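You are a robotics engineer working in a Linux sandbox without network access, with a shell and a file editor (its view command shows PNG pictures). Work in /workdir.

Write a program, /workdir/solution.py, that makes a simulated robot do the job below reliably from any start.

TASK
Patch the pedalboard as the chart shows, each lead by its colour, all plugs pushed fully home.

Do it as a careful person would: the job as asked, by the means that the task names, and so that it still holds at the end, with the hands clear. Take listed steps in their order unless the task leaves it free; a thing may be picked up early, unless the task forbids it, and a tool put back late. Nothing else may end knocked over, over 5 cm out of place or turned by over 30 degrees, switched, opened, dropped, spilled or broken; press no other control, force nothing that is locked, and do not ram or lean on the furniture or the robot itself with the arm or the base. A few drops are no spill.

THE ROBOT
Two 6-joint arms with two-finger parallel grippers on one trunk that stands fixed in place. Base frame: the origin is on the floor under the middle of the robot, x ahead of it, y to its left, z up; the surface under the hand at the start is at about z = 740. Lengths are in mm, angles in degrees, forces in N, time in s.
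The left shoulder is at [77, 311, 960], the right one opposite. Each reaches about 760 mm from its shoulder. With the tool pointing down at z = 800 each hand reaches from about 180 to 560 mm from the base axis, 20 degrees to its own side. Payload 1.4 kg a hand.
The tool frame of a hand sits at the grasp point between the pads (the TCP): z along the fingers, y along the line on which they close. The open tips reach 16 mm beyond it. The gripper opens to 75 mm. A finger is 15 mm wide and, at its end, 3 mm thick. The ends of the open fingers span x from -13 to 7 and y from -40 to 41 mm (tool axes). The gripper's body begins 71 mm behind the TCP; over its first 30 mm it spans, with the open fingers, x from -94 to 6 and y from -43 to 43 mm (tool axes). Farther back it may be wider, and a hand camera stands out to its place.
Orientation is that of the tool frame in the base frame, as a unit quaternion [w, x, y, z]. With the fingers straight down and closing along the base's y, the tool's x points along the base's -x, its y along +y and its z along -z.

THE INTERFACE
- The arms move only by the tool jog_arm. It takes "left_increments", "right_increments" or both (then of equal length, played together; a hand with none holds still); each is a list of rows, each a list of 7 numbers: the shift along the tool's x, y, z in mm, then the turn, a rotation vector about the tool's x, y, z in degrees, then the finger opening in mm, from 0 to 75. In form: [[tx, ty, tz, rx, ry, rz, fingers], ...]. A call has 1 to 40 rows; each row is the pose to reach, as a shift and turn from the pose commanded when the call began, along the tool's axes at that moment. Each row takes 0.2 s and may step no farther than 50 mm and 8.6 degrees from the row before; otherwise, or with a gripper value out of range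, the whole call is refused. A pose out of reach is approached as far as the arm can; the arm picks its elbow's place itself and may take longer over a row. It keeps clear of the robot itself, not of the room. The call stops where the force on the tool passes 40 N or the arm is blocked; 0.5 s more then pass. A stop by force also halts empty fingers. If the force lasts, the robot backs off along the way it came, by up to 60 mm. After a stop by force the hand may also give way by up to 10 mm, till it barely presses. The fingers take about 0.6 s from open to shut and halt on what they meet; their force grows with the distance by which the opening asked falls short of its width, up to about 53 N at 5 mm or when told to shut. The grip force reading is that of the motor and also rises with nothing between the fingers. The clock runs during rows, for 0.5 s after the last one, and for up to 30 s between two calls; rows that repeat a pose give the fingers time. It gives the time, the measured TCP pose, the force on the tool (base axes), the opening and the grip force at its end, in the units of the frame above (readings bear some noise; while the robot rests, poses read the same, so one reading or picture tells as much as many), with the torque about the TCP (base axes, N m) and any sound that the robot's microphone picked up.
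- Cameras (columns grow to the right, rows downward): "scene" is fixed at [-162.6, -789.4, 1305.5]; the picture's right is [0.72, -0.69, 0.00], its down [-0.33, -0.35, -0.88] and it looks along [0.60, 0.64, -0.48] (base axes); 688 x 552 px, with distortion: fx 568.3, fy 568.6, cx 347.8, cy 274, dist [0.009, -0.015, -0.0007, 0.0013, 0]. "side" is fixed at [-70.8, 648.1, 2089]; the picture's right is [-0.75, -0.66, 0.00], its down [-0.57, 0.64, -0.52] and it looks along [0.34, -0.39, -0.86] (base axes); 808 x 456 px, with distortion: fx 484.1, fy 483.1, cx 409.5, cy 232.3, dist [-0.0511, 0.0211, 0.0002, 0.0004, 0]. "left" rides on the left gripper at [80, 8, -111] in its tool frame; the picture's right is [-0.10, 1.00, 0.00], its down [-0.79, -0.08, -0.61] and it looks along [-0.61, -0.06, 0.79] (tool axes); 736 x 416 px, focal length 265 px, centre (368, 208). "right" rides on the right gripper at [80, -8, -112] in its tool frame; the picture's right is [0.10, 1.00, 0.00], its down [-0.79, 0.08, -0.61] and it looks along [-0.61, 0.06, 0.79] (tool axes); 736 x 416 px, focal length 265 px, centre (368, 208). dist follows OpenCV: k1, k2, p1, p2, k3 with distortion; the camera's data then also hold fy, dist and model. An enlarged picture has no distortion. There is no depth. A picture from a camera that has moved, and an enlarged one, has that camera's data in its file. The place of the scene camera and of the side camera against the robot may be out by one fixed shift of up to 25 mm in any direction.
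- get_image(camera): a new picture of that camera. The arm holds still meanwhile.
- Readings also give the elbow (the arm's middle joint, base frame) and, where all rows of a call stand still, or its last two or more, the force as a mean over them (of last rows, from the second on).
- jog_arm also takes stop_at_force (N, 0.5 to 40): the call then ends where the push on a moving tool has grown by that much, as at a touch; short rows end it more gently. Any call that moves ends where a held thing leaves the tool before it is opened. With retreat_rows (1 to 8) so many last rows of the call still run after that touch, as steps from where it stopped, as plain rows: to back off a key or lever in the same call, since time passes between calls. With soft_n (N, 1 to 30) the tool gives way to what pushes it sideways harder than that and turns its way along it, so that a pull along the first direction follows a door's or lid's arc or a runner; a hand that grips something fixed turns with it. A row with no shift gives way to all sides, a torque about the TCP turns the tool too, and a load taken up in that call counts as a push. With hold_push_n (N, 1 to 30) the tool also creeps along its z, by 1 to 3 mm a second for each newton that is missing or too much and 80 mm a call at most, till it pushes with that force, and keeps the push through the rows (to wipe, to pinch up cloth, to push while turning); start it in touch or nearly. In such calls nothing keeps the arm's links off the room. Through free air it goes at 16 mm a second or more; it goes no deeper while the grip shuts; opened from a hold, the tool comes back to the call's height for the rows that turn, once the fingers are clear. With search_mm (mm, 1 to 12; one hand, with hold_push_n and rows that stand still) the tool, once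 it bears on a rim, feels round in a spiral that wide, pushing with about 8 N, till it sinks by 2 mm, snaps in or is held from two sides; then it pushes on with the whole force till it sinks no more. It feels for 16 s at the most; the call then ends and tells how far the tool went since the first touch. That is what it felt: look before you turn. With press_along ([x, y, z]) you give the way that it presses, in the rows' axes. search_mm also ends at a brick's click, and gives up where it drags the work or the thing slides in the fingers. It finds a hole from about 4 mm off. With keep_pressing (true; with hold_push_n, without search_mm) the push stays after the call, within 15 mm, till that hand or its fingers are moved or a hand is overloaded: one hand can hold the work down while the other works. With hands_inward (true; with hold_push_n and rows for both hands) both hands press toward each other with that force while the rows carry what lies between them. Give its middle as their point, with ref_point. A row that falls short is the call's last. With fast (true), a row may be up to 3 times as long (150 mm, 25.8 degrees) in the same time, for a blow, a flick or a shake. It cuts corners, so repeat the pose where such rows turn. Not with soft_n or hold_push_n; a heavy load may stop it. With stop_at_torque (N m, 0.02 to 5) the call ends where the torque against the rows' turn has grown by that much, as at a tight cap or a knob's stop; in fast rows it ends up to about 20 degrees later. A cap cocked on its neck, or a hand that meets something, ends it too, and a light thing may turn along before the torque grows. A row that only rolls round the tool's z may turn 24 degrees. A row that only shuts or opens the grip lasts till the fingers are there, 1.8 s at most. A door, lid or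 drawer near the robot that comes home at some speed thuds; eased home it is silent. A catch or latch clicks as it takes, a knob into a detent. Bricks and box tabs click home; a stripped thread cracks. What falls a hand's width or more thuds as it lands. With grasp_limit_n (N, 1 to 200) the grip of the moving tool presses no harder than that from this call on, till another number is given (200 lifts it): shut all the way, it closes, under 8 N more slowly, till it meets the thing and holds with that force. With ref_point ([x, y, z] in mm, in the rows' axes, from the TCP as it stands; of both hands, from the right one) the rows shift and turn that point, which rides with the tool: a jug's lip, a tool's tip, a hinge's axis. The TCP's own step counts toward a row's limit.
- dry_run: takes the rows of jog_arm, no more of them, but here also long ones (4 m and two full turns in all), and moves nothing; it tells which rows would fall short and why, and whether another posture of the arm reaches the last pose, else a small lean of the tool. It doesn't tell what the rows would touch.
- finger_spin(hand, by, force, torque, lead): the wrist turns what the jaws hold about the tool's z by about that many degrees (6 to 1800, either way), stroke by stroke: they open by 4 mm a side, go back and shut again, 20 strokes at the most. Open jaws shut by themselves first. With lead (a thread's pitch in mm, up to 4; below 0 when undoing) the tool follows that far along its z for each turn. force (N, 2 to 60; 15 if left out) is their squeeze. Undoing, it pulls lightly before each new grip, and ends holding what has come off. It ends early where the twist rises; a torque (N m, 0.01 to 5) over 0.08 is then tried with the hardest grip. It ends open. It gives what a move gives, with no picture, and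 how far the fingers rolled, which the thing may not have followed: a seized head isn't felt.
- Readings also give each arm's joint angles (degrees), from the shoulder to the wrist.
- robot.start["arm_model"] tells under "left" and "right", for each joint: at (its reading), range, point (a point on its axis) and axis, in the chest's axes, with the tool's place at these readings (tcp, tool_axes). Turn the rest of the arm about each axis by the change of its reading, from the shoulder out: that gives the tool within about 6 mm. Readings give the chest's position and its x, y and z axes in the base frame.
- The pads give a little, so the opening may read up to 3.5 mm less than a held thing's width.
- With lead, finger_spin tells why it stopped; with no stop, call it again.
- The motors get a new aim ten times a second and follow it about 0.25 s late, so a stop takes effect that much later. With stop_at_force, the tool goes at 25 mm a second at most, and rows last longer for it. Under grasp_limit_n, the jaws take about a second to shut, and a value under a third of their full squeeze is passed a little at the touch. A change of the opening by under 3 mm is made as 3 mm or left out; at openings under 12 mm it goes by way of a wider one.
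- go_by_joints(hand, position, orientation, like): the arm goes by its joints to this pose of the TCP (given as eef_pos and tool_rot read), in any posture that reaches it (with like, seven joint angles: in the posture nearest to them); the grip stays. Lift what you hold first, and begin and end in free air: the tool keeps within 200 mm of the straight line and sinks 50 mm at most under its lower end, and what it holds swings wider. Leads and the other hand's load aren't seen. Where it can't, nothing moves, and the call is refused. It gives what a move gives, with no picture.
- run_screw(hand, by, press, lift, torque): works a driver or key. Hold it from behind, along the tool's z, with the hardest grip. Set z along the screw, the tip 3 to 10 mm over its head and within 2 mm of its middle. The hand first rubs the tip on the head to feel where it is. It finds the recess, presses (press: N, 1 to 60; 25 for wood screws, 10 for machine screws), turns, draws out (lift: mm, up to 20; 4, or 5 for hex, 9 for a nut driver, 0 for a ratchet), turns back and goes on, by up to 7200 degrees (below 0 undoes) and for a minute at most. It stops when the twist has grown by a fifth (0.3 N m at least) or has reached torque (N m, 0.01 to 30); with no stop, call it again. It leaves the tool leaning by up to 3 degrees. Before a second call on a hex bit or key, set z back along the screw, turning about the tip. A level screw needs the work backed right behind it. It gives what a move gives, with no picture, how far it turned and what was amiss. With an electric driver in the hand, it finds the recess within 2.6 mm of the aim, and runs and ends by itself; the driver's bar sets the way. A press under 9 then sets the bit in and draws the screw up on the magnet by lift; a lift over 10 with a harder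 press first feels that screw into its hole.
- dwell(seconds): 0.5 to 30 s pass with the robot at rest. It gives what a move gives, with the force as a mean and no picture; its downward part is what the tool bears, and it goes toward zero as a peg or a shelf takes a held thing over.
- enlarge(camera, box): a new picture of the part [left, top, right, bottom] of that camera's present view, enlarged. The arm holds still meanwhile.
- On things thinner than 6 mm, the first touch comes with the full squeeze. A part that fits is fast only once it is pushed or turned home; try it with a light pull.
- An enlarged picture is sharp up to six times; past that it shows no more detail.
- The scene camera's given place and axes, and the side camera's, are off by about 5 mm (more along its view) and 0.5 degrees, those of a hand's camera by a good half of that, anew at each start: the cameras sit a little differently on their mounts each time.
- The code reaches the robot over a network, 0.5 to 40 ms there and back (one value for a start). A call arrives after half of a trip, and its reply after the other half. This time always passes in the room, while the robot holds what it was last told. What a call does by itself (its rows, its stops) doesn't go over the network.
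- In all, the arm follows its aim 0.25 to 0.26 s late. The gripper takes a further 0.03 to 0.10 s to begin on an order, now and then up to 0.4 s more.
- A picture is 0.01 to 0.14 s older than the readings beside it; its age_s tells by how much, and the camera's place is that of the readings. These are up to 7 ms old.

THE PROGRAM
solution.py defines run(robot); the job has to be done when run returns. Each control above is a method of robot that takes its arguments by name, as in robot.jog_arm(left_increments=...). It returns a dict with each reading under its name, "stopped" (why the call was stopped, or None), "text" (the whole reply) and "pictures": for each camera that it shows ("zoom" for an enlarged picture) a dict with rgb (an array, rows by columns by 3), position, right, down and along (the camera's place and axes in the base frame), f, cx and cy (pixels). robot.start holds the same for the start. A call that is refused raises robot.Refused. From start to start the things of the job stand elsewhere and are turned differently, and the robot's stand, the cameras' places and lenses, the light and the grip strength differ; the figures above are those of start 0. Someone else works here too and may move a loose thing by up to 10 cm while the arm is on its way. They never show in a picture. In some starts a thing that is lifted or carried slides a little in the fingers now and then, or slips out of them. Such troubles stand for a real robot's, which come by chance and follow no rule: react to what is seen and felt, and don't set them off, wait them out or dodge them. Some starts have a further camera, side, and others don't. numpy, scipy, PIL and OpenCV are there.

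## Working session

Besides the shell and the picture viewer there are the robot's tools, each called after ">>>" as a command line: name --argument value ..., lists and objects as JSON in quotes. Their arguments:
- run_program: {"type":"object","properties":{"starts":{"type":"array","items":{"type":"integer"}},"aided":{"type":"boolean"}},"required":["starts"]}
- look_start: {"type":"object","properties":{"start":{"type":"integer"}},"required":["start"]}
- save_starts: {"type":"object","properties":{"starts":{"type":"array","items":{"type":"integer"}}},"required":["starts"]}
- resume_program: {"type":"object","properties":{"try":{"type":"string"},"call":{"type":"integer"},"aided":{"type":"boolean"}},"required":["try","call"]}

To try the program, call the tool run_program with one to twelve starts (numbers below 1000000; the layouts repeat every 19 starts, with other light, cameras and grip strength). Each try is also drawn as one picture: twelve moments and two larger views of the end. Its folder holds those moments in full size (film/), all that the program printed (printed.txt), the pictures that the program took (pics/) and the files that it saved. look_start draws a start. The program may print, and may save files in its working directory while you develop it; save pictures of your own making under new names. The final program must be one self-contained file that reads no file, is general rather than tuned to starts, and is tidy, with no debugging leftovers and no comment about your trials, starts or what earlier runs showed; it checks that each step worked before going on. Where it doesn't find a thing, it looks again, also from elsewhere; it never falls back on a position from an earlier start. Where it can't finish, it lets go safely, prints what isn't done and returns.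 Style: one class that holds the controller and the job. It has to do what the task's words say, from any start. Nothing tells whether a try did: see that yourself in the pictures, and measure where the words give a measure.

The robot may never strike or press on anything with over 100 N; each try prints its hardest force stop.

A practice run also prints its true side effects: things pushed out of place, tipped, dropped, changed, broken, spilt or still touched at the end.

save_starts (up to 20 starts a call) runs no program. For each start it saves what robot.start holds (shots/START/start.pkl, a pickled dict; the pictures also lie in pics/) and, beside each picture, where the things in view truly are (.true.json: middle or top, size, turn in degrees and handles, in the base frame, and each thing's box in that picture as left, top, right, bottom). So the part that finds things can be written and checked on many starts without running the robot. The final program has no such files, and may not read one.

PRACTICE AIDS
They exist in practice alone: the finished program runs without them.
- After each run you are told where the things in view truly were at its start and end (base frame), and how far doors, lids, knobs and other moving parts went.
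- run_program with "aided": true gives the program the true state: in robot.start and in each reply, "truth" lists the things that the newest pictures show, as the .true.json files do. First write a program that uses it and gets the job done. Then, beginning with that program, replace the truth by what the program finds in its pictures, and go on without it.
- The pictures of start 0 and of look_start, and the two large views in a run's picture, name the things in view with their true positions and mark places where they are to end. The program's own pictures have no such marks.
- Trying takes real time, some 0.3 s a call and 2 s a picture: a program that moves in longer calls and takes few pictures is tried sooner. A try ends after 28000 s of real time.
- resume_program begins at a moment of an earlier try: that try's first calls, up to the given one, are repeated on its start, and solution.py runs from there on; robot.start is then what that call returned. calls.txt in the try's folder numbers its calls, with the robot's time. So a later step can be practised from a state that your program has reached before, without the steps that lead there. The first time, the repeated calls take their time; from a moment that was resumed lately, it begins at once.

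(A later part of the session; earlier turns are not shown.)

```bash
cd /workdir; wc -l src/*; cat src/d_const.py src/e_class.py
```

```text
  129 src/a_geom.py
  192 src/b_board.py
  158 src/c_plug.py
   36 src/c_read.py
   75 src/d_const.py
  316 src/e_class.py
  708 src/f_job.py
 1614 total


# ---------------------------------------------------------------- the robot and the room

DRIFT = 0.35  # degrees by which a joint's offset wanders with the posture
STIFFNESS = np.radians([80, 80, 80, 11, 10, 10])  # N m per degree
FLEX = 0.4  # mm per N by which the tool bends back unseen by the readings
SHAKE = np.array([[1, 1, -1, 1, 1, 1], [-1, 1, 1, -1, 1, -1], [-1, -1, 1, -1, -1, -1], [1, -1, -1, 1, -1, 1]])
FINGERTIPS = np.array([3.0, 0, 16])
FINGER = np.array([[7, 0, 16], [7, 3, 16], [-2, 0, 16], [-2, 3, 16], [7, 0, -60], [7, 22, -60], [7, 8, -12],
                   [-74, 0, -60], [-74, 36, -60], [7, 25, -45.0]])
PALM = np.array([[x, y, z] for x in (8, -94) for y in (-66, 66) for z in (-61, -110.0)])
# Points on one finger's surface, from the pad's plane outward.
FINGER_SKIN = np.array([(x, side * thick, z) for z, thick in ((16, 3), (10, 4), (2, 6), (-12, 8), (-28, 16), (-45, 25), (-60, 36))
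                        for x in np.linspace(7, -2 - 0.95 * (16 - z), 7) for side in (0, 1)])
# What stands on and behind the board, in its frame: least x and y, greatest x and y, top.
BLOCKS = [(-54, -189, 54, 189, 75), (-44, -185, 45, 185, 92), (-56, -215, 56, 215, 29), (-100, -240, 70, 240, 9),
          (120, -320, 400, 320, 300)]
# The part of the table on which leads are mapped.
CELL, CORNER = 2.5, np.array([160.0, -760.0])
GROUND = np.stack(np.broadcast_arrays(*np.ix_(np.arange(160, 780, CELL), np.arange(-760, 760, CELL)), TABLE + 4), -1)


def rows_for(arm, orders):
    """Rows of one call that take the tool from the arm's present order through as many of these as they can."""
    place, axes = forward(arm, arm.order)
    rows = []
    for order in orders:
        there, there_axes = forward(arm, order)
        spin = turn_of(axes.T @ there_axes)
        if np.linalg.norm(spin) > 120:
            break
        rows.append([float(v) for v in np.r_[(there - place) @ axes, spin, arm.opening]])
    return rows


def row_count(arm, start, stop, pace):
    (a, a_axes), (b, b_axes) = forward(arm, start), forward(arm, stop)
    return int(max(np.linalg.norm(b - a) / pace, np.linalg.norm(turn_of(a_axes.T @ b_axes)) / min(7.5, pace / 2))) + 1


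def yield_of(arm, q, point, force):
    """The angles by which the joints give way when a point of the tool presses with a force."""
    _, axes, jac = forward(arm, q, True)
    return (np.degrees(jac[:3]).T @ force + jac[3:].T @ np.cross(axes @ point, force)) / 1000 / STIFFNESS


def off_stand(eye):
    """How far a hand's camera is outside the space that it must leave round the robot's stand."""
    return max(eye[0] - 191, eye[2] - 866, abs(eye[1]) - 478)


def fingertip(view, guess):
    """The pixel of a dark fingertip near a guess, or None where it does not stand out."""
    scale = view.f / 145
    size = int(9 * scale)
    left, top = np.maximum(np.round(guess - size).astype(int), 0)
    patch = cv2.GaussianBlur(view.rgb[top:top + 2 * size, left:left + 2 * size].max(2), (0, 0), 0.8)
    behind, dark = np.median(patch[:size // 2]), np.percentile(patch[-size // 3:], 8)
    count, labels = cv2.connectedComponents((patch < (behind + dark) / 2).astype(np.uint8))
    if count < 2 or behind < 1.4 * dark + 15:
        return None
    finger = labels == 1 + np.bincount(labels[-1], minlength=count)[1:].argmax()
    row = np.argmax(finger.sum(1) > 1.6 * scale)
    across = np.flatnonzero(finger[min(int(row + 1.5 * scale), len(finger) - 1)])
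    if row == 0 or not 2.5 < len(across) / scale < 7.5:
        return None
    return np.array([left + across.mean(), top + row - 0.5])


def view_of(picture):
    axes = Rotation.from_matrix(np.array([picture[name] for name in ("right", "down", "along")]).T).as_matrix()
    return Record(rgb=picture["rgb"].astype(np.float32), place=np.array(picture["position"], float), axes=axes,
                  f=picture["f"], centre=np.array([picture["cx"], picture["cy"]]) - 0.5)


class Patcher:
    """The controller of both arms, and the job."""

    def __init__(self, robot):
        self.robot = robot
        self.reading = dict(robot.start)
        self.arms = {hand: self.describe_arm(hand, 18 * n) for n, hand in enumerate(HANDS)}
        # One filter holds, for each arm, the joints' offsets, their drift with posture and their play,
        # and then the board's x, y, z and yaw.
        self.state = np.r_[np.tile(np.r_[np.zeros(12), np.full(6, 0.13)], 2), 0, 0, TABLE, 0]
        spread = np.r_[1.2, 1.5, 1.5, 3, 2.5, 3, np.full(6, DRIFT), np.full(6, 0.08)]
        self.covariance = np.diag(np.r_[spread, spread, 25, 25, 1, 5] ** 2)
        # The two jacks of each colour, and for each jack that has its plug how far that stands out.
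        self.chart, self.plugged = {}, {}
        self.lying = {colour: np.zeros(GROUND.shape[:2], np.float32) for colour in TINTS}
        self.last_seen, self.setbacks, self.heard = {}, Counter(), ""

    # ------------------------------------------------------------ readings and the true pose

    def describe_arm(self, hand, slot):
        start = self.robot.start
        model, frame = start["arm_model"][hand], np.array(start["chest axes"]).T
        chest = start[hand + "_eef_pos"] - frame @ model["tcp"]
        arm = Record(hand=hand, slot=slot, zero=np.array(model["at"])[JOINTS], limits=np.array(model["range"])[JOINTS],
                     points=np.array(model["point"])[JOINTS] @ frame.T + chest,
                     axes=unit(np.array(model["axis"])[JOINTS] @ frame.T), tcp=frame @ model["tcp"] + chest,
                     tool=Rotation.from_matrix(frame @ np.array(model["tool_axes"]).T).as_matrix())
        crossing = arm.points[5] + arm.axes[5] * (arm.axes[5] @ (arm.points[4] - arm.points[5]))
        arm.wrist = arm.tool.T @ (arm.tcp - crossing)
        arm.q, arm.order, arm.play = arm.zero.copy(), arm.zero.copy(), np.zeros(6)
        arm.opening = float(np.clip(start[hand + "_gripper_width"], 0, 75))
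        arm.friction = np.array([0.4, 1.1, 1.0, 1.8, 1.4, 1.4])
        arm.doubt = np.array([np.diag([0.3 * f, 0.4 * f]) ** 2 for f in arm.friction])
        picture = start["pictures"].get(hand) or self.robot.get_image(camera=hand)["pictures"][hand]
        view = view_of(picture)
        arm.eye, arm.gaze = arm.tool.T @ (view.place - arm.tcp), arm.tool.T @ view.axes
        arm.held, arm.parked = None, False
        arm.lens = Record(f=view.f, centre=view.centre, size=np.array(view.rgb.shape[1::-1]))
        return arm

    def note(self, reply):
        """Takes in the readings of a reply."""
        self.reading.update(reply)
        for hand, arm in self.arms.items():
            q = np.array(self.reading[hand + "_joint angles"])[JOINTS]
            place, _, jac = forward(arm, q, True)
            miss = self.reading[hand + "_eef_pos"] - place
            q = q + np.linalg.solve(jac[:3].T @ jac[:3] + 9 * np.eye(6), jac[:3].T @ miss)
            travel = np.where(np.abs(q - arm.q) > 0.12, q - arm.q, 0)
            arm.play = np.clip(arm.play + travel / 0.25, -1, 1)
            keep = np.exp(-np.abs(travel) / 60 - np.abs(travel).sum() / 400)
            drift = np.arange(6, 12) + arm.slot
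            self.state[drift] *= keep
            self.covariance[drift] *= keep[:, None]
            self.covariance[:, drift] *= keep
            self.covariance[drift, drift] += (1 - keep ** 2) * DRIFT ** 2
            arm.q = q
        return reply

    def joint_error(self, arm, state=None, play=None):
        offset, drift, slack = (self.state if state is None else state)[arm.slot:arm.slot + 18].reshape(3, 6)
        return offset + drift - slack * (arm.play if play is None else play)

    def pose(self, arm, state=None):
        """The best estimate of where the tool truly is."""
        return forward(arm, arm.q + self.joint_error(arm, state))

    def board_frame(self, state=None):
        x, y, z, yaw = (self.state if state is None else state)[-4:]
        return np.array([x, y, z]), turn([0, 0, yaw])

    def colour_for(self, jack):
        return next(colour for colour, jacks in self.chart.items() if jack in jacks)

    def width(self, arm):
        return self.reading[arm.hand + "_gripper_width"]

    def force(self, arm):
        return np.array(self.reading[arm.hand + "_contact_force"])

    # ------------------------------------------------------------ looking

    def in_tool(self, arm, view=None):
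        """A view of this hand's camera, in the tool's frame."""
        return placed(view or arm.lens, arm.eye, arm.gaze)

    def in_world(self, arm, view=None, state=None):
        place, axes = self.pose(arm, state)
        return placed(view or arm.lens, place + axes @ arm.eye, axes @ arm.gaze)

    def in_board(self, arm, view=None, state=None):
        origin, axes = self.board_frame(state)
        view = self.in_world(arm, view, state)
        return placed(view, (view.place - origin) @ axes, axes.T @ view.axes)

    def look(self, arm, middle=None, zoom=1.0):
        """A new picture of the hand's camera, whole or enlarged about a pixel."""
        if middle is None:
            picture = self.robot.get_image(camera=arm.hand)["pictures"][arm.hand]
        else:
            half = arm.lens.size / zoom / 2
            middle = np.clip(middle, half, arm.lens.size - half)
            box = [int(round(edge)) for edge in np.r_[middle - half, middle + half]]
            picture = self.robot.enlarge(camera=arm.hand, box=box)["pictures"]["zoom"]
        return self.in_world(arm, view_of(picture))

    def look_at(self, arm, place, span):
        """An enlarged picture that shows about span mm from top to bottom round a place."""
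        camera = self.in_world(arm)
        zoom = arm.lens.size[1] * ((place - camera.place) @ camera.axes[:, 2]) / camera.f / span
        return self.look(arm, project(camera, place), np.clip(zoom, 1.2, 6))

    def own_fingers(self, arm, view, margin=2.5):
        """Mask of what the gripper hides in a view of its camera."""
        view, half = self.in_tool(arm, view), self.width(arm) / 2
        mask = np.zeros(view.rgb.shape[:2], np.uint8)
        for solid in [(FINGER + [0, half, 0]) * [1, side, 1] for side in (-1, 1)] + [PALM]:
            cv2.fillConvexPoly(mask, cv2.convexHull(np.round(project(view, solid)).astype(np.int32)), 1)
        size = 2 * int(margin * view.f / 140) + 1
        return cv2.dilate(mask, np.ones((size, size), np.uint8))

    def centre_camera(self, arm):
        """Finds the camera's true place on its mount from the two open fingertips."""
        tips = np.array([[6, side * (self.width(arm) / 2 + 2.1), 16] for side in (-1, 1)])
        view = self.in_tool(arm, self.look(arm, project(self.in_tool(arm), tips).mean(0), 3))
        pixels = [fingertip(view, guess) for guess in project(view, tips)]
        if any(pixel is None for pixel in pixels):
            return False
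        fit = least_squares(lambda x: (project(placed(view, view.place + x, view.axes), tips) - pixels).ravel(), np.zeros(3))
        self.trace("centre", shift=fit.x, miss=np.abs(fit.fun).max())
        if np.abs(fit.fun).max() > 3 or np.linalg.norm(fit.x) > 11:
            return False
        arm.eye = arm.eye + fit.x
        return True

    def hidden_board(self, arm, view):
        """Mask of what the gripper, the plugs and the cables hide of the board."""
        mask, maps = self.own_fingers(arm, view), colour_maps(view)
        if arm.held:
            cover_plug(mask, self.in_tool(arm, view), arm.held)
        for jack, gap in self.plugged.items():
            cover_plug(mask, self.in_board(arm, view), plug_in_jack(jack, self.colour_for(jack), gap), COLLAR + gap)
        leads = (sum(maps[colour] for colour in TINTS) > 0.5).astype(np.uint8)
        return mask | cv2.dilate(cv2.erode(leads, np.ones((3, 3), np.uint8)), np.ones((9, 9), np.uint8))

    def sight_board(self, arm, view, loaded=False):
        """Fits the board in a view and improves the filter with it, unless the arm is bent by a load.

        Returns the view in the board's frame, or None where the board was not recognised.
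        """
        seen = self.in_board(arm, view)
        pivot = np.array([-40, np.clip(seen.place[1], -150, 150), 45])
        change = np.zeros((6, len(self.state)))
        for n in np.r_[arm.slot:arm.slot + 18, -4:0]:
            other = self.in_board(arm, view, self.state + 0.01 * np.eye(len(self.state))[n])
            spin = other.axes @ seen.axes.T
            change[:, n] = np.r_[turn_of(spin), other.place - pivot - spin @ (seen.place - pivot)] / 0.01
        before = change @ self.covariance @ change.T + np.diag(np.repeat([1.0, 3.0] if loaded else [0.08, 0.2], 3) ** 2)
        step, after, agree, sought = fit_board(seen, pivot, before, self.hidden_board(arm, view))
        self.trace("board", view=nudged(seen, step, pivot), step=step, agree=agree, sought=sought, sd=np.sqrt(np.diag(after)))
        if agree < max(25, 0.33 * sought):
            return None
        if not loaded:
            gain = self.covariance @ change.T @ np.linalg.inv(before)
            self.state = self.state + gain @ step
            self.covariance = self.covariance - gain @ (before - after) @ gain.T
        return nudged(seen, step, pivot)

    def resight_board(self, arm):
        """Finds the board in a new picture, even if it has slid; tells whether it did."""
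        view = self.look(arm)
        for shift in (0.5, 5, 15):
            self.doubt_board(shift)
            if self.sight_board(arm, view):
                return True
        return False

    def doubt_board(self, shift):
        """Allows for the board having slid by about that many mm."""
        self.covariance[-4:, -4:] += np.diag([shift, shift, 0, shift / 4]) ** 2

    # ------------------------------------------------------------ moving

    def send(self, *tracks):
        """Plays, for each arm, a list of joint orders as rows; tells whether they all ran."""
        done, self.heard = 0, ""
        while done < len(tracks[0][1]):
            calls = [rows_for(arm, orders[done:done + 40]) for arm, orders in tracks]
            count = min(len(rows) for rows in calls)
            try:
                reply = self.robot.jog_arm(**{arm.hand + "_increments": rows[:count] for (arm, _), rows in zip(tracks, calls)})
            except self.robot.Refused as refusal:
                self.trace("refused", text=str(refusal))
                return False
            self.note(reply)
            self.heard += "".join(line for line in reply["text"].splitlines() if line.startswith("heard"))
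            done += count
            for arm, orders in tracks:
                arm.parked, arm.order = False, np.array(orders[done - 1])
            if reply["stopped"] or "out of reach" in reply["text"]:
                self.trace("stop", text=reply["stopped"])
                for arm, _ in tracks:
                    self.recover_order(arm)
                return False
        return True

    def recover_order(self, arm):
        """Works out from the motors' load where the order stands after a call that was cut short."""
        self.note(self.robot.dwell(seconds=0.8))
        jac = forward(arm, arm.q, True)[2]
        load = np.degrees(jac[:3]).T @ self.reading[arm.hand + "_contact_force"] / 1000 + jac[3:].T @ self.reading[arm.hand + "_torque"]
        arm.order = arm.q - load / STIFFNESS
        arm.doubt[:, 0, 0] += arm.friction ** 2

    def sweep(self, *tracks, pace=45.0):
        """Like send, with as many rows between the orders as the pace needs, and time to come to rest."""
        keys = [[arm.order] + list(orders) + [orders[-1]] * 3 for arm, orders in tracks]
        counts = np.max([[row_count(arm, a, b, pace) for a, b in zip(orders, orders[1:])]
                         for (arm, _), orders in zip(tracks, keys)], 0)
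        return self.send(*((arm, np.vstack([np.linspace(a, b, count + 1)[1:] for a, b, count in zip(orders, orders[1:], counts)]))
                           for (arm, _), orders in zip(tracks, keys)))

    def follow(self, arm, path, pace=25.0):
        """Moves through joint readings; each order leads by the joint's friction, which is learnt on the way."""
        start, orders = arm.q.copy(), []
        lead, last = np.clip((arm.order - arm.q) / arm.friction, -1, 1), arm.q
        for q in path:
            lead = np.where(np.abs(q - last) > 0.06, np.sign(q - last), 0.7 * lead)
            orders.append(q + lead * arm.friction)
            before, last = last, q
        if not self.sweep((arm, orders), pace=pace):
            return False
        self.learn_friction(arm, np.where(np.abs(last - before) > 0.06, lead, 0), arm.q - start, last - arm.q)
        return True

    @staticmethod
    def learn_friction(arm, lead, moved, short):
        """A small filter for each joint: how far the order is out of step, and how wide the friction band is."""
        for n in np.flatnonzero(lead):
            if abs(moved[n]) < 0.08 and short[n] * lead[n] < 0:
                continue
            row = np.array([1, lead[n]])
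            doubt = arm.doubt[n] + np.diag([0.03, 0.07]) ** 2 * arm.friction[n] ** 2
            noise = arm.friction[n] * (0.25 if abs(moved[n]) > 4 else 0.1)
            gain = doubt @ row / (row @ doubt @ row + noise ** 2)
            step = gain * np.clip(arm.order[n] - arm.q[n] - lead[n] * arm.friction[n], -4, 4)
            arm.order[n] -= step[0]
            arm.friction[n] = np.clip(arm.friction[n] + step[1], 0.1, 6)
            arm.doubt[n] = doubt - np.outer(gain, row @ doubt)

    def joints_for(self, arm, place, axes, margin=1.0):
        """The joint readings at which the tool truly has that pose, or None."""
        q = inverse(arm, place, axes)
        if q is None:
            return None
        q = q - self.joint_error(arm, play=0)
        q = q - self.joint_error(arm, play=np.clip(arm.play + (q - arm.q) / 0.4, -1, 1)) + self.joint_error(arm, play=0)
        room = np.minimum(q - arm.limits[:, 0], arm.limits[:, 1] - q) - arm.friction
        read, read_axes = forward(arm, q)
        stand = min(off_stand(place + axes @ arm.eye) + 8, off_stand(read + read_axes @ arm.eye))
        return q if min(room.min(), stand / 2) >= margin else None

    @staticmethod
    def bearing(arm, place):
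        return heading(place - arm.points[0])

    def line(self, arm, place, axes, spacing=20.0, start=None):
        """Joint readings along a straight move of the tool that turns the way the wrist allows, or None."""
        here, here_axes = start or self.pose(arm)
        first, last = self.bearing(arm, here), self.bearing(arm, place)
        swing = wrap(yaw_of(axes) - last) - wrap(yaw_of(here_axes) - first) + wrap(last - first)
        rest = turn_of(turn(-swing * UP) @ axes @ here_axes.T)
        count = int(max(np.linalg.norm(place - here) / spacing, (abs(swing) + np.linalg.norm(rest)) / 6)) + 1
        path = [self.joints_for(arm, here + (place - here) * s, turn(swing * s * UP) @ turn(rest * s) @ here_axes, -1.0)
                for s in np.linspace(0, 1, count + 1)[1:]]
        return None if any(q is None for q in path) else path

    def move(self, arm, place, axes=None, pace=20.0):
        path = self.line(arm, np.asarray(place, float), self.pose(arm)[1] if axes is None else axes, pace * 0.9)
        return path is not None and self.follow(arm, path, pace)

    def settle(self, arm, place, axes, tolerance, loose, point=np.zeros(3), tries=4):
        """Corrects the pose until a point of the tool is within tolerance of its goal, or three times that along loose.

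        The last small steps are left to the wrist, whose joints stick less than the arm's.
        """
        goal, weight = place + axes @ point, np.diag([1, 1, 1, 0.4, 0.4, 0.4])
        weight[:3, :3] -= 0.67 * np.outer(loose, loose)
        for attempt in range(tries + 1):
            here, here_axes, jac = forward(arm, arm.q + self.joint_error(arm), True)
            miss = weight @ np.r_[goal - here - here_axes @ point, turn_of(axes @ here_axes.T)]
            if attempt == tries or (np.linalg.norm(miss[:3]) < tolerance and np.linalg.norm(miss[3:]) < 0.7):
                break
            jac[:3] += np.radians(np.cross(jac[3:].T, here_axes @ point)).T
            jac, cost = weight @ jac, np.array([1, 3, 3, 0.1, 0.1, 0.1])
            step = np.linalg.solve(jac.T @ jac + np.diag(cost), jac.T @ miss)
            cost[:3] += 1e4 * (np.abs(step[:3]) < 0.17)
            if not self.follow(arm, [arm.q + np.linalg.solve(jac.T @ jac + np.diag(cost), jac.T @ miss)], pace=12):
                break
        self.trace("settle", tries=attempt, miss=miss)

    def pressing(self, arm, point, force, advance=np.zeros(3)):
        """The order under which a point of the tool, moved on by advance, presses with a force against the joints' yield."""
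        q = arm.q + self.joint_error(arm)
        return arm.q + np.linalg.solve(forward(arm, q, True)[2], np.r_[advance, 0, 0, 0]) + yield_of(arm, q, point, force)

    @staticmethod
    def shaken(arm, order, *sizes):
        """Orders that circle round one order, so that the joints' friction leaves no side load."""
        return [order] + [order + size * arm.friction * signs for size in sizes for signs in SHAKE] + [order]

    def grip(self, arm, opening):
        if opening != arm.opening:
            arm.opening = float(opening)
            self.send((arm, [arm.order] * 3))
```

```bash
cd /workdir; sed -n 1,420p src/f_job.py
```

```text
    def through(self, arm, poses, spacing=30.0):
        """Joint readings along straight moves through these poses, or None."""
        path, start = [], self.pose(arm)
        for pose in poses:
            leg = self.line(arm, *pose, spacing, start)
            if leg is None:
                return None
            path, start = path + leg, pose
        return path

    def pass_through(self, arm, poses, pace):
        path = self.through(arm, poses, 0.9 * pace)
        return path is not None and self.follow(arm, path, pace)

    def travel(self, arm, place, axes, height=TABLE + 135):
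        """Goes up, over and down to a pose; the way bends toward easy reach where it has to."""
        here, here_axes = self.pose(arm)
        place = np.asarray(place, float)
        if np.linalg.norm(place[:2] - here[:2]) < 25:
            height = 0
        for bend in (0, 15, 40, 80):
            over = [self.within_reach(arm, np.r_[spot[:2], max(spot[2], height)], bend) for spot in (here, place)]
            poses = [(over[0], here_axes), (over[1], axes), (place, axes)]
            if bend:
                middle = self.within_reach(arm, (over[0] + over[1]) / 2, 2 * bend)
                poses.insert(1, (middle, tool_axes(self.bearing(arm, middle), 20)))
            path = self.through(arm, poses)
            if path is not None:
                return self.follow(arm, path, 35)
        self.trace("no way", start=here, stop=place)
        return False

    @staticmethod
    def within_reach(arm, place, step):
        """A place moved by up to step toward the distance from the shoulder at which the arm is freest."""
        out = (place - arm.points[0]) * [1, 1, 0]
        return place + unit(out) * np.clip(330 - np.linalg.norm(out), -step, step)

    def take_turn(self, hand):
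        """Parks the other arm at its side, and returns this one."""
        for other in self.arms.values():
            if other.hand != hand and not other.parked:
                self.park(other)
        return self.arms[hand]

    def park(self, arm):
        arm.parked = self.travel(arm, [290, SIDE[arm.hand] * 490, 970], tool_axes(SIDE[arm.hand] * 20, 12))

    # ------------------------------------------------------------ room to work

    def on_board(self, points):
        origin, axes = self.board_frame()
        return (points - origin) @ axes

    def from_board(self, points):
        origin, axes = self.board_frame()
        return origin + np.asarray(points, float) @ axes.T

    def inward(self):
        """The way into the jacks."""
        return toward(self.state[-1])

    def headroom(self, points, margin):
        """How far the lowest of these points is above the board, the plugs in it and the chart."""
        local = self.on_board(points)[:, None]
        blocks = np.array(BLOCKS + [(-100, JACKS[jack, 1] - 7, -54, JACKS[jack, 1] + 7, 55) for jack in self.plugged])
        over = ((local[..., :2] > blocks[:, :2] - margin) & (local[..., :2] < blocks[:, 2:4] + margin)).all(2)
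        return np.where(over, local[..., 2] - blocks[:, 4], 99).min()

    def hand_fits(self, arm, place, axes, opening):
        """Whether the hand can come down to a pose without meeting the board or the table."""
        fingers = np.vstack([(FINGER_SKIN + [0, opening / 2, 0]) * [1, side, 1] for side in (-1, 1)])
        camera = place + axes @ arm.eye - 22 * UP
        return (self.headroom(place + fingers @ axes.T, 1) > -5 and self.headroom(place + PALM @ axes.T, 10) > 10
                and self.headroom(camera[None], 28) > 6 and camera[2] > TABLE + 12)

    def clutter(self, points, colours):
        """The share of these points on the table that have one of these leads lying there."""
        cells = np.clip((points[..., :2] - CORNER) / CELL + 0.5, 0, np.array(GROUND.shape[:2]) - 1).astype(int)
        return sum(self.lying[colour][cells[..., 0], cells[..., 1]].mean() for colour in colours)

    @staticmethod
    def footprint(place, way, along, aside):
        """A grid of points beside and along a lying plug."""
        side = np.cross(UP, way)
        return np.array([place + s * way + sign * t * side for s in along for t in aside for sign in (-1, 1)])

    # ------------------------------------------------------------ finding things

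    def find_board(self, arm):
        """Looks for the board from above, as if it had never been seen."""
        self.grip(arm, 75)
        for x, y in ((420, 100), (390, -20), (420, 230), (330, 100)):
            if not self.travel(arm, [x, SIDE[arm.hand] * y, 950], tool_axes(0, 15)):
                continue
            view = self.look(arm)
            guess, score = guess_board(view, self.own_fingers(arm, view))
            self.trace("guess", guess=guess, score=score)
            if score > 0.3:
                self.state[[-4, -3, -1]] = guess
                self.doubt_board(20)
                if self.sight_board(arm, view):
                    return True
        return False

    def calibrate(self, arm):
        """Learns the camera's place on its mount, and the arm's offsets from views of the board."""
        side, centred, sighted = SIDE[arm.hand], False, 0
        self.grip(arm, 75)
        for x, y, z, yaw, lean in ((-100, 60, 210, 0, 15), (-170, 210, 140, -5, 5), (-140, 210, 135, -40, 25),
                                   (-140, 60, 135, 20, 28), (-190, 280, 150, 40, 5), (-150, 120, 170, -20, 20)):
            if centred and sighted >= 4:
                break
            place = self.from_board([x, side * y, z])
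            axes = tool_axes(side * yaw, lean)
            place = next((spot for spot in (self.within_reach(arm, place, step) for step in (0, 30, 60, 100, 140))
                          if self.joints_for(arm, spot, axes, 3) is not None), None)
            if place is not None and self.travel(arm, place, axes):
                centred = centred or (lean < 10 and self.centre_camera(arm))
                sighted += self.sight_board(arm, self.look(arm)) is not None
        return sighted >= 2

    def read_chart(self, arm):
        """Looks over the board at the chart, from up to three places; tells whether it was read."""
        self.grip(arm, 75)
        chart = self.from_board([310, 0, 160])
        for aside, z, lean in ((0, 1000, 60), (90, 1040, 55), (-60, 1060, 50)):
            place = np.array([430, SIDE[arm.hand] * np.clip(SIDE[arm.hand] * chart[1] + aside, 0, 300), z])
            if self.travel(arm, place, tool_axes(heading(chart - place), lean)):
                view = self.look_at(arm, chart, 380)
                for row in pedal_rows(view)[:3]:
                    size = np.linalg.norm(row.span) * 400 / view.f
                    self.chart = wiring(self.look_at(arm, view.place + 400 * rays(view, row.middle), size)) or {}
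                    if self.chart:
                        self.trace("chart", chart=self.chart)
                        return True
        return False

    def survey(self, spot):
        """Looks down on a spot of the table with the nearer hand, and maps the leads there."""
        arm = self.nearer_arm(spot)
        self.take_turn(arm.hand)
        self.grip(arm, 75)
        for step, lean in product((0, 25, 50, 90, 130, 180, 240), (0, 10)):
            place = self.within_reach(arm, np.r_[spot[:2], TABLE + 160], step)
            axes = tool_axes(0.6 * self.bearing(arm, place), lean)
            if self.joints_for(arm, place, axes, 3) is not None and self.travel(arm, place, axes):
                break
        view = self.look(arm)
        maps, at = colour_maps(view), project(view, GROUND)
        local = self.on_board(GROUND)
        seen = (inside(view, at) & (sample(self.own_fingers(arm, view), at) == 0)
                & (np.linalg.norm(GROUND - view.place, axis=-1) < 480) & ((local[..., 0] < -56) | (np.abs(local[..., 1]) > 230)))
        for colour, lying in self.lying.items():
            lying[seen] = sample(maps[colour], at)[seen]
        return arm, view, maps

    def nearer_arm(self, spot):
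        """The arm at work if it reaches a spot with ease, else the nearer one."""
        return min(self.arms.values(), key=lambda arm: max(np.linalg.norm((spot - arm.points[0])[:2]), 430) + 20 * arm.parked)

    def loose_plugs(self, arm, view, maps, colour):
        """The plugs of a colour that a survey shows lying about."""
        seated = [project(view, self.from_board(plug_in_jack(jack, colour, self.plugged[jack]).place))
                  for jack in self.chart[colour] if jack in self.plugged]
        return [plug for plug in find_plugs(view, maps, colour) if plug.place[0] > 150
                and all(np.linalg.norm(project(view, plug.place) - pixel) > 14 for pixel in seated)]

    def locate(self, colour, count):
        """Searches the table for the loose plugs of a colour, beginning where that lead was last seen."""
        side = np.sign(JACKS[list(self.chart[colour]), 1].sum())
        stations = [self.from_board([x, y * side, 0]) for x, y in
                    ((-90, 450), (-190, 450), (30, 450), (-170, 230), (-170, 0), (-170, -230), (-130, -450), (30, -450))]
        spots = list(self.last_seen.get(colour, []))
        spots += sorted(stations, key=lambda spot: np.linalg.norm(spot - spots[0])) if spots else stations
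        found, over, visited, spare = [], set(), [], 3
        while spots and len(found) < count and spare and len(visited) < 16:
            visited.append(spots.pop(0))
            arm, view, maps = self.survey(visited[-1])
            spare -= bool(found)
            cable = GROUND[cv2.erode(self.lying[colour], np.ones((2, 2), np.uint8)) > 0.6]
            unseen = np.linalg.norm(cable[:, None] - np.array(visited), axis=-1).min(1)
            if len(cable) > 8 and unseen.max() > 70 and len(visited) % 4:
                spots.insert(0, cable[unseen.argmax()])
            for plug in self.loose_plugs(arm, view, maps, colour):
                if len(found) < count and all(np.linalg.norm(plug.place - other.place) > 22 or other.view is view for other in found):
                    seen = self.examine(arm, plug, 6)
                    if seen is not None and all(np.linalg.norm(seen.place - other.place) > 12 for other in found):
                        seen.view = view
                        found.append(seen)
            if found:
                ground = on_level(view, np.moveaxis(np.indices(view.rgb.shape[:2])[::-1], 0, -1), TABLE)
                near = np.linalg.norm(ground - found[0].place, axis=-1) < 200
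                over |= {other for other in TINTS if other != colour and lies_under(maps[colour] * near, maps[other] * near)}
        if found:
            self.last_seen[colour] = [np.mean([plug.place for plug in found], 0)]
        self.trace("located", colour=colour, plugs=[(plug.place.round(), round(heading(plug.way))) for plug in found], over=over)
        return found, over

    def examine(self, arm, plug, doubt):
        """Looks closely at a loose plug that lies within doubt mm of where it was thought to be; or None."""
        view = self.look_at(arm, plug.place, 60 + 2 * doubt)
        maps = colour_maps(view)
        slopes = np.clip(slope_of(plug.way) + np.array([-12, 0, 12]), -80, 80)
        found = [other for other in find_plugs(view, maps, plug.colour, plug.place[2], slopes)
                 if np.linalg.norm(other.place - plug.place) < doubt + 10]
        if not found:
            self.trace("examine", found=None)
            return None
        found = min(found, key=lambda other: np.linalg.norm(other.place - plug.place))
        hidden = self.own_fingers(arm, view, 0.5)
        sight, spread = found.place - view.place, [8, 8, 1.5 + np.linalg.norm(found.place - view.place) ** -2 * 6e4, 10, 10]
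        found = max((fit_plug(view, found, spread, np.r_[sight * depth, 0, 0], hidden) for depth in (0, -0.05, 0.05)),
                    key=lambda other: other.share)
        self.trace("examine", place=found.place, yaw=heading(found.way), slope=slope_of(found.way), score=found.score,
                   share=found.share, view=view, plug=found)
        return found if found.share > 0.4 else None

    # ------------------------------------------------------------ plugs in the hand

    @staticmethod
    def grasp_pose(plug, sense, lean):
        """The tool's pose that holds a barrel with the pin away from the camera (sense 1) or toward it (-1)."""
        axes = tool_axes(heading(sense * plug.way), lean + slope_of(sense * plug.way))
        hold = np.array([0.08 * lean - 0.5, 0, 8.7 + 0.07 * lean])
        return plug.place - (4.5 if sense > 0 else 0.0) * plug.way - axes @ hold, axes

    def can_grasp(self, arm, plug, sense, lean, margin=3.0):
        place, axes = self.grasp_pose(plug, sense, lean)
        return (all(self.joints_for(arm, place + rise * UP, axes, margin) is not None for rise in (0, 55))
                and self.hand_fits(arm, place, axes, 30))

    def grasp_cost(self, arm, plug, sense, lean):
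        """Grows with the cables where the fingers will close, and with what went wrong with this grasp before."""
        lanes = self.footprint(plug.place, plug.way, range(-14, 9, 2), range(9, 22, 2))
        return (60 * self.clutter(lanes, set(TINTS) - {plug.colour})
                + 4 * self.setbacks[plug.colour, arm.hand, sense, lean, round(heading(plug.way) / 30)]
                + 2 * self.setbacks[plug.colour, tuple(np.round(plug.place[:2] / 30))])

    def pick(self, arm, plug, sense, lean):
        """Takes a loose plug by its barrel and lifts it a little; tells whether it is in the hand."""
        self.take_turn(arm.hand)
        self.setbacks.update([(plug.colour, arm.hand, sense, lean, round(heading(plug.way) / 30)),
                              (plug.colour, tuple(np.round(plug.place[:2] / 30)))])
        place, axes = self.grasp_pose(plug, sense, lean)
        self.grip(arm, 50)
        if not self.travel(arm, place + 55 * UP, axes):
            return False
        for height, doubt in ((24, 22), (0, 8)):
            plug = self.examine(arm, plug, doubt)
            if plug is None or not self.can_grasp(arm, plug, sense, lean, -1.0):
                return False
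            place, axes = self.grasp_pose(plug, sense, lean)
            arm.opening = 30.0
            if not self.move(arm, place + (height + 1) * UP, axes, pace=10):
                return False
            self.settle(arm, place + height * UP, axes, 1.2 if height else 0.8, plug.way)
        plug = self.examine(arm, plug, 4) or plug
        self.settle(arm, *self.grasp_pose(plug, sense, lean), 1.0, plug.way, tries=2)
        self.grip(arm, 0)
        place, axes = self.pose(arm)
        arm.held = Record(colour=plug.colour, place=(plug.place - place) @ axes * [1, 0, 1],
                          way=unit(plug.way @ axes * [1, 0, 1]), up=UP @ axes, sense=sense, origin=plug)
        self.trace("picked", w=self.width(arm), F=self.force(arm), place=arm.held.place, way=arm.held.way, sense=sense, lean=lean)
        if self.holds(arm) and self.move(arm, place + 30 * UP, axes, pace=8) and self.holds(arm):
            return True
        self.release(arm, 34)
        return False

    def holds(self, arm):
        return arm.held is not None and 11 < self.width(arm) < 15.5

    def check_hold(self, arm, view):
        """Measures in a view how a plug held by its rear sits in the fingers; tells whether it was made out."""
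        view, best = self.in_tool(arm, view), None
        for slide, tilt in ((0, 0), (4, 0), (-4, 0), (0, 8), (0, -8), (8, 0), (-8, 0), (0, 16), (0, -16)):
            fit = fit_plug(view, moved(arm.held, np.r_[slide * arm.held.way, 0, tilt]), [2, 0.5, 2, 1, 8], sides=False)
            best = fit if best is None or fit.share > best.share + 0.05 else best
            if best.share > 0.72:
                break
        self.trace("hold", place=best.place, pitch=slope_of(best.way), share=best.share, view=view, plug=best)
        if best.share > 0.5:
            arm.held = best
        return best.share > 0.5

    @staticmethod
    def pose_holding(held, place, way):
        """The tool's pose that gives a held plug this place and way."""
        ahead, mine = held.sense * way, held.sense * held.way
        aside, across = unit(np.cross(UP, ahead)), unit(np.array([0, 1, 0]) - mine * mine[1])
        axes = np.array([ahead, aside, np.cross(ahead, aside)]).T @ np.array([mine, across, np.cross(mine, across)])
        return place - axes @ held.place, axes

    def nearest_holding(self, arm, place, way):
        """Like pose_holding, but the plug turns less and tilts where the wrist cannot do it; or None."""
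        axes = self.pose_holding(arm.held, place, way)[1]
        twist = wrap(yaw_of(axes) - self.bearing(arm, place))
        for less, tilt in sorted(product(np.arange(0, 1, 0.12), (0, 10, 20, 30)), key=lambda pair: 100 * pair[0] + pair[1]):
            eased = turn(-less * twist * UP) @ axes @ turn([0, -tilt, 0])
            if self.joints_for(arm, place - eased @ arm.held.place, eased, 3) is not None:
                return place - eased @ arm.held.place, eased
        return None

    def held_plug(self, arm):
        place, axes = self.pose(arm)
        return Record(colour=arm.held.colour, place=place + axes @ arm.held.place, way=axes @ arm.held.way, up=UP)

    def carry(self, arm, poses, pace=15):
        """Moves the held plug through these poses of the tool; tells whether it got there."""
        return self.pass_through(arm, poses, pace) and self.holds(arm)

    def release(self, arm, opening):
        """Opens the fingers and lifts them off the plug."""
        self.grip(arm, opening)
        arm.held = None
        any(self.move(arm, self.within_reach(arm, self.pose(arm)[0] + 50 * UP, step), pace=10) for step in (0, 10, 25))

    def set_down(self, arm, place, way):
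        """Puts the held plug on the table."""
        if self.holds(arm):
            height = max(self.held_plug(arm).place[2], place[2] + 30)
            self.carry(arm, [self.pose_holding(arm.held, np.r_[place[:2], z], way) for z in (height, place[2] + 1)])
        self.last_seen[arm.held.colour] = [self.held_plug(arm).place]
        self.release(arm, 40)

    # ------------------------------------------------------------ laying leads ready

    def restage(self, plugs, jacks):
        """Moves a lead so that its plugs can be taken from behind."""
        options = []
        for plug, arm, sense, lean in product(plugs, self.arms.values(), (-1, 1), (20, 30, 10, 40)):
            if self.can_grasp(arm, plug, sense, lean):
                others = [other.place for other in plugs if other is not plug]
                curl = np.sign(np.cross(plug.way, others[0] - plug.place)[2]) if others else SIDE[arm.hand]
                cost = (self.grasp_cost(arm, plug, sense, lean) + abs(lean - 22) / 15 + 1.5 * (curl != SIDE[arm.hand])
                        + np.linalg.norm((plug.place - arm.points[0])[:2]) / 150)
                options.append((cost, arm, plug, sense, lean, curl))
        if not options:
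            return False
        _, arm, plug, sense, lean, curl = min(options, key=lambda option: option[0])
        if self.pick(arm, plug, sense, lean):
            if len(jacks) == 2:
                self.lay_lead(arm, curl)
            else:
                self.set_down(arm, *self.staging_spot(arm, jacks[0]))
        return True

    def lay_lead(self, arm, curl):
        """Lifts the whole lead and lays it across in front of the board, where its own bend turns both pins to the board.

        Curl is 1 if the cable bends round to the left of the held plug, and -1 if to the right.
        """
        colour, side, start = arm.held.colour, SIDE[arm.hand], self.held_plug(arm)
        options = []
        for x, y, slant in product(range(240, 441, 25), range(0, 481, 30), (-30, -15, 0, 15)):
            touch = np.array([x, self.state[-3] + side * y, TABLE + RADIUS])
            way = toward(curl * (slant - 90))
            end = touch + 340 * way
            ends = np.vstack([self.footprint(end, way, range(-20, 51, 10), (0, 12, 24)),
                              self.footprint(touch, way, range(0, 131, 10), (0, 15, 30))])
            if min(end[0], x) < 235 or self.headroom(ends - RADIUS * UP, 8) < 0:
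                continue
            outer = max(side * self.on_board(np.array([touch, end]))[:, 1])
            cost = (100 * self.clutter(ends, set(TINTS) - {colour}) + abs(outer - 360) / 60 + abs(slant + 10) / 20
                    + 40 * self.clutter(self.footprint(touch, way, range(130, 320, 10), (0, 20, 40)), set(TINTS) - {colour})
                    + max(0, 340 - x) / 40 + max(0, 280 - end[0]) / 25)
            options.append((cost, touch, way))
        for cost, touch, way in sorted(options, key=lambda option: option[0])[:60]:
            poses = self.laying_path(arm, start, touch, way)
            if poses:
                self.trace("lay", touch=touch, way=heading(way), cost=cost)
                if self.carry(arm, poses, 18):
                    self.lying[colour][:] = 0
                    self.last_seen[colour] = [touch + 210 * way, touch + 60 * way, touch + 340 * way]
                    return self.release(arm, 40)
                break
        self.set_down(arm, arm.held.origin.place, arm.held.origin.way)

    def laying_path(self, arm, start, touch, way):
        """Poses that raise the lead till it hangs free, touch its other plug down, and lay the cable along a way."""
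        top = self.nearest_holding(arm, touch + 95 * way + 348 * UP, way)
        if top is None:
            return None
        boot = -unit((top[1] @ arm.held.way) * [1, 1, 0])
        poses = []
        for rise in (120, 220, 300):
            spots = (start.place + (touch - start.place) * share * [1, 1, 0] + rise * UP for share in np.arange(0, 1.1, 0.2))
            poses.append(next(filter(None, (self.nearest_holding(arm, spot, start.way) for spot in spots)), None))
        poses.append(self.nearest_holding(arm, touch - 95 * boot + 348 * UP, -boot))
        poses += [self.nearest_holding(arm, touch + out * way + rise * UP, way)
                  for out, rise in ((190, 300), (270, 235), (325, 160), (355, 83), (355, 28))]
        if any(pose is None for pose in poses):
            return None
        last = unit((poses[-1][1] @ arm.held.way) * [1, 1, 0])
        poses.append(self.pose_holding(arm.held, touch + 340 * way + UP, last))
        fits = last @ way > 0.6 and self.hand_fits(arm, *poses[-1], 40) and self.through(arm, poses) is not None
        return poses if fits else None

    def staging_spot(self, arm, jack):
        """A place and way for the held plug, whose other end is plugged in, from which a hand can take it to its jack."""
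        colour, origin = arm.held.colour, arm.held.origin
        anchor = JACKS[sum(self.chart[colour]) - jack, 1]
        side, options = np.sign(JACKS[jack, 1] - anchor), []
        for x, y, yaw in product(range(-230, -109, 15), range(90, 241, 25), range(10, 91, 15)):
            place, way = self.from_board([x, anchor + side * y, RADIUS]), toward(self.state[-1] + side * yaw)
            ground = self.footprint(place, way, range(-30, 51, 8), (0, 8, 16))
            if place[0] > 235 and self.headroom(ground - RADIUS * UP, 2) >= 0:
                cost = 60 * self.clutter(ground, set(TINTS) - {colour}) + abs(yaw - 0.25 * y) / 15 + abs(y - 170) / 60
                options.append((cost + 2 * self.setbacks[colour, tuple(np.round(place[:2] / 30))], place, way))
        options.sort(key=lambda option: option[0])
        for springs in ((0, -18, 18), (0, -8, 8), (0,)):
            for _, place, way in options:
                pose = self.pose_holding(arm.held, place, way)
                if self.joints_for(arm, *pose, 2) is not None and self.hand_fits(arm, *pose, 40) and all(
                        self.plan_plugging([Record(colour=colour, place=place, way=turn(spring * UP) @ way)], [jack])
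                        for spring in springs):
                    self.trace("stage", place=place, way=heading(way), springs=springs)
                    return place, way
        return origin.place, origin.way
```

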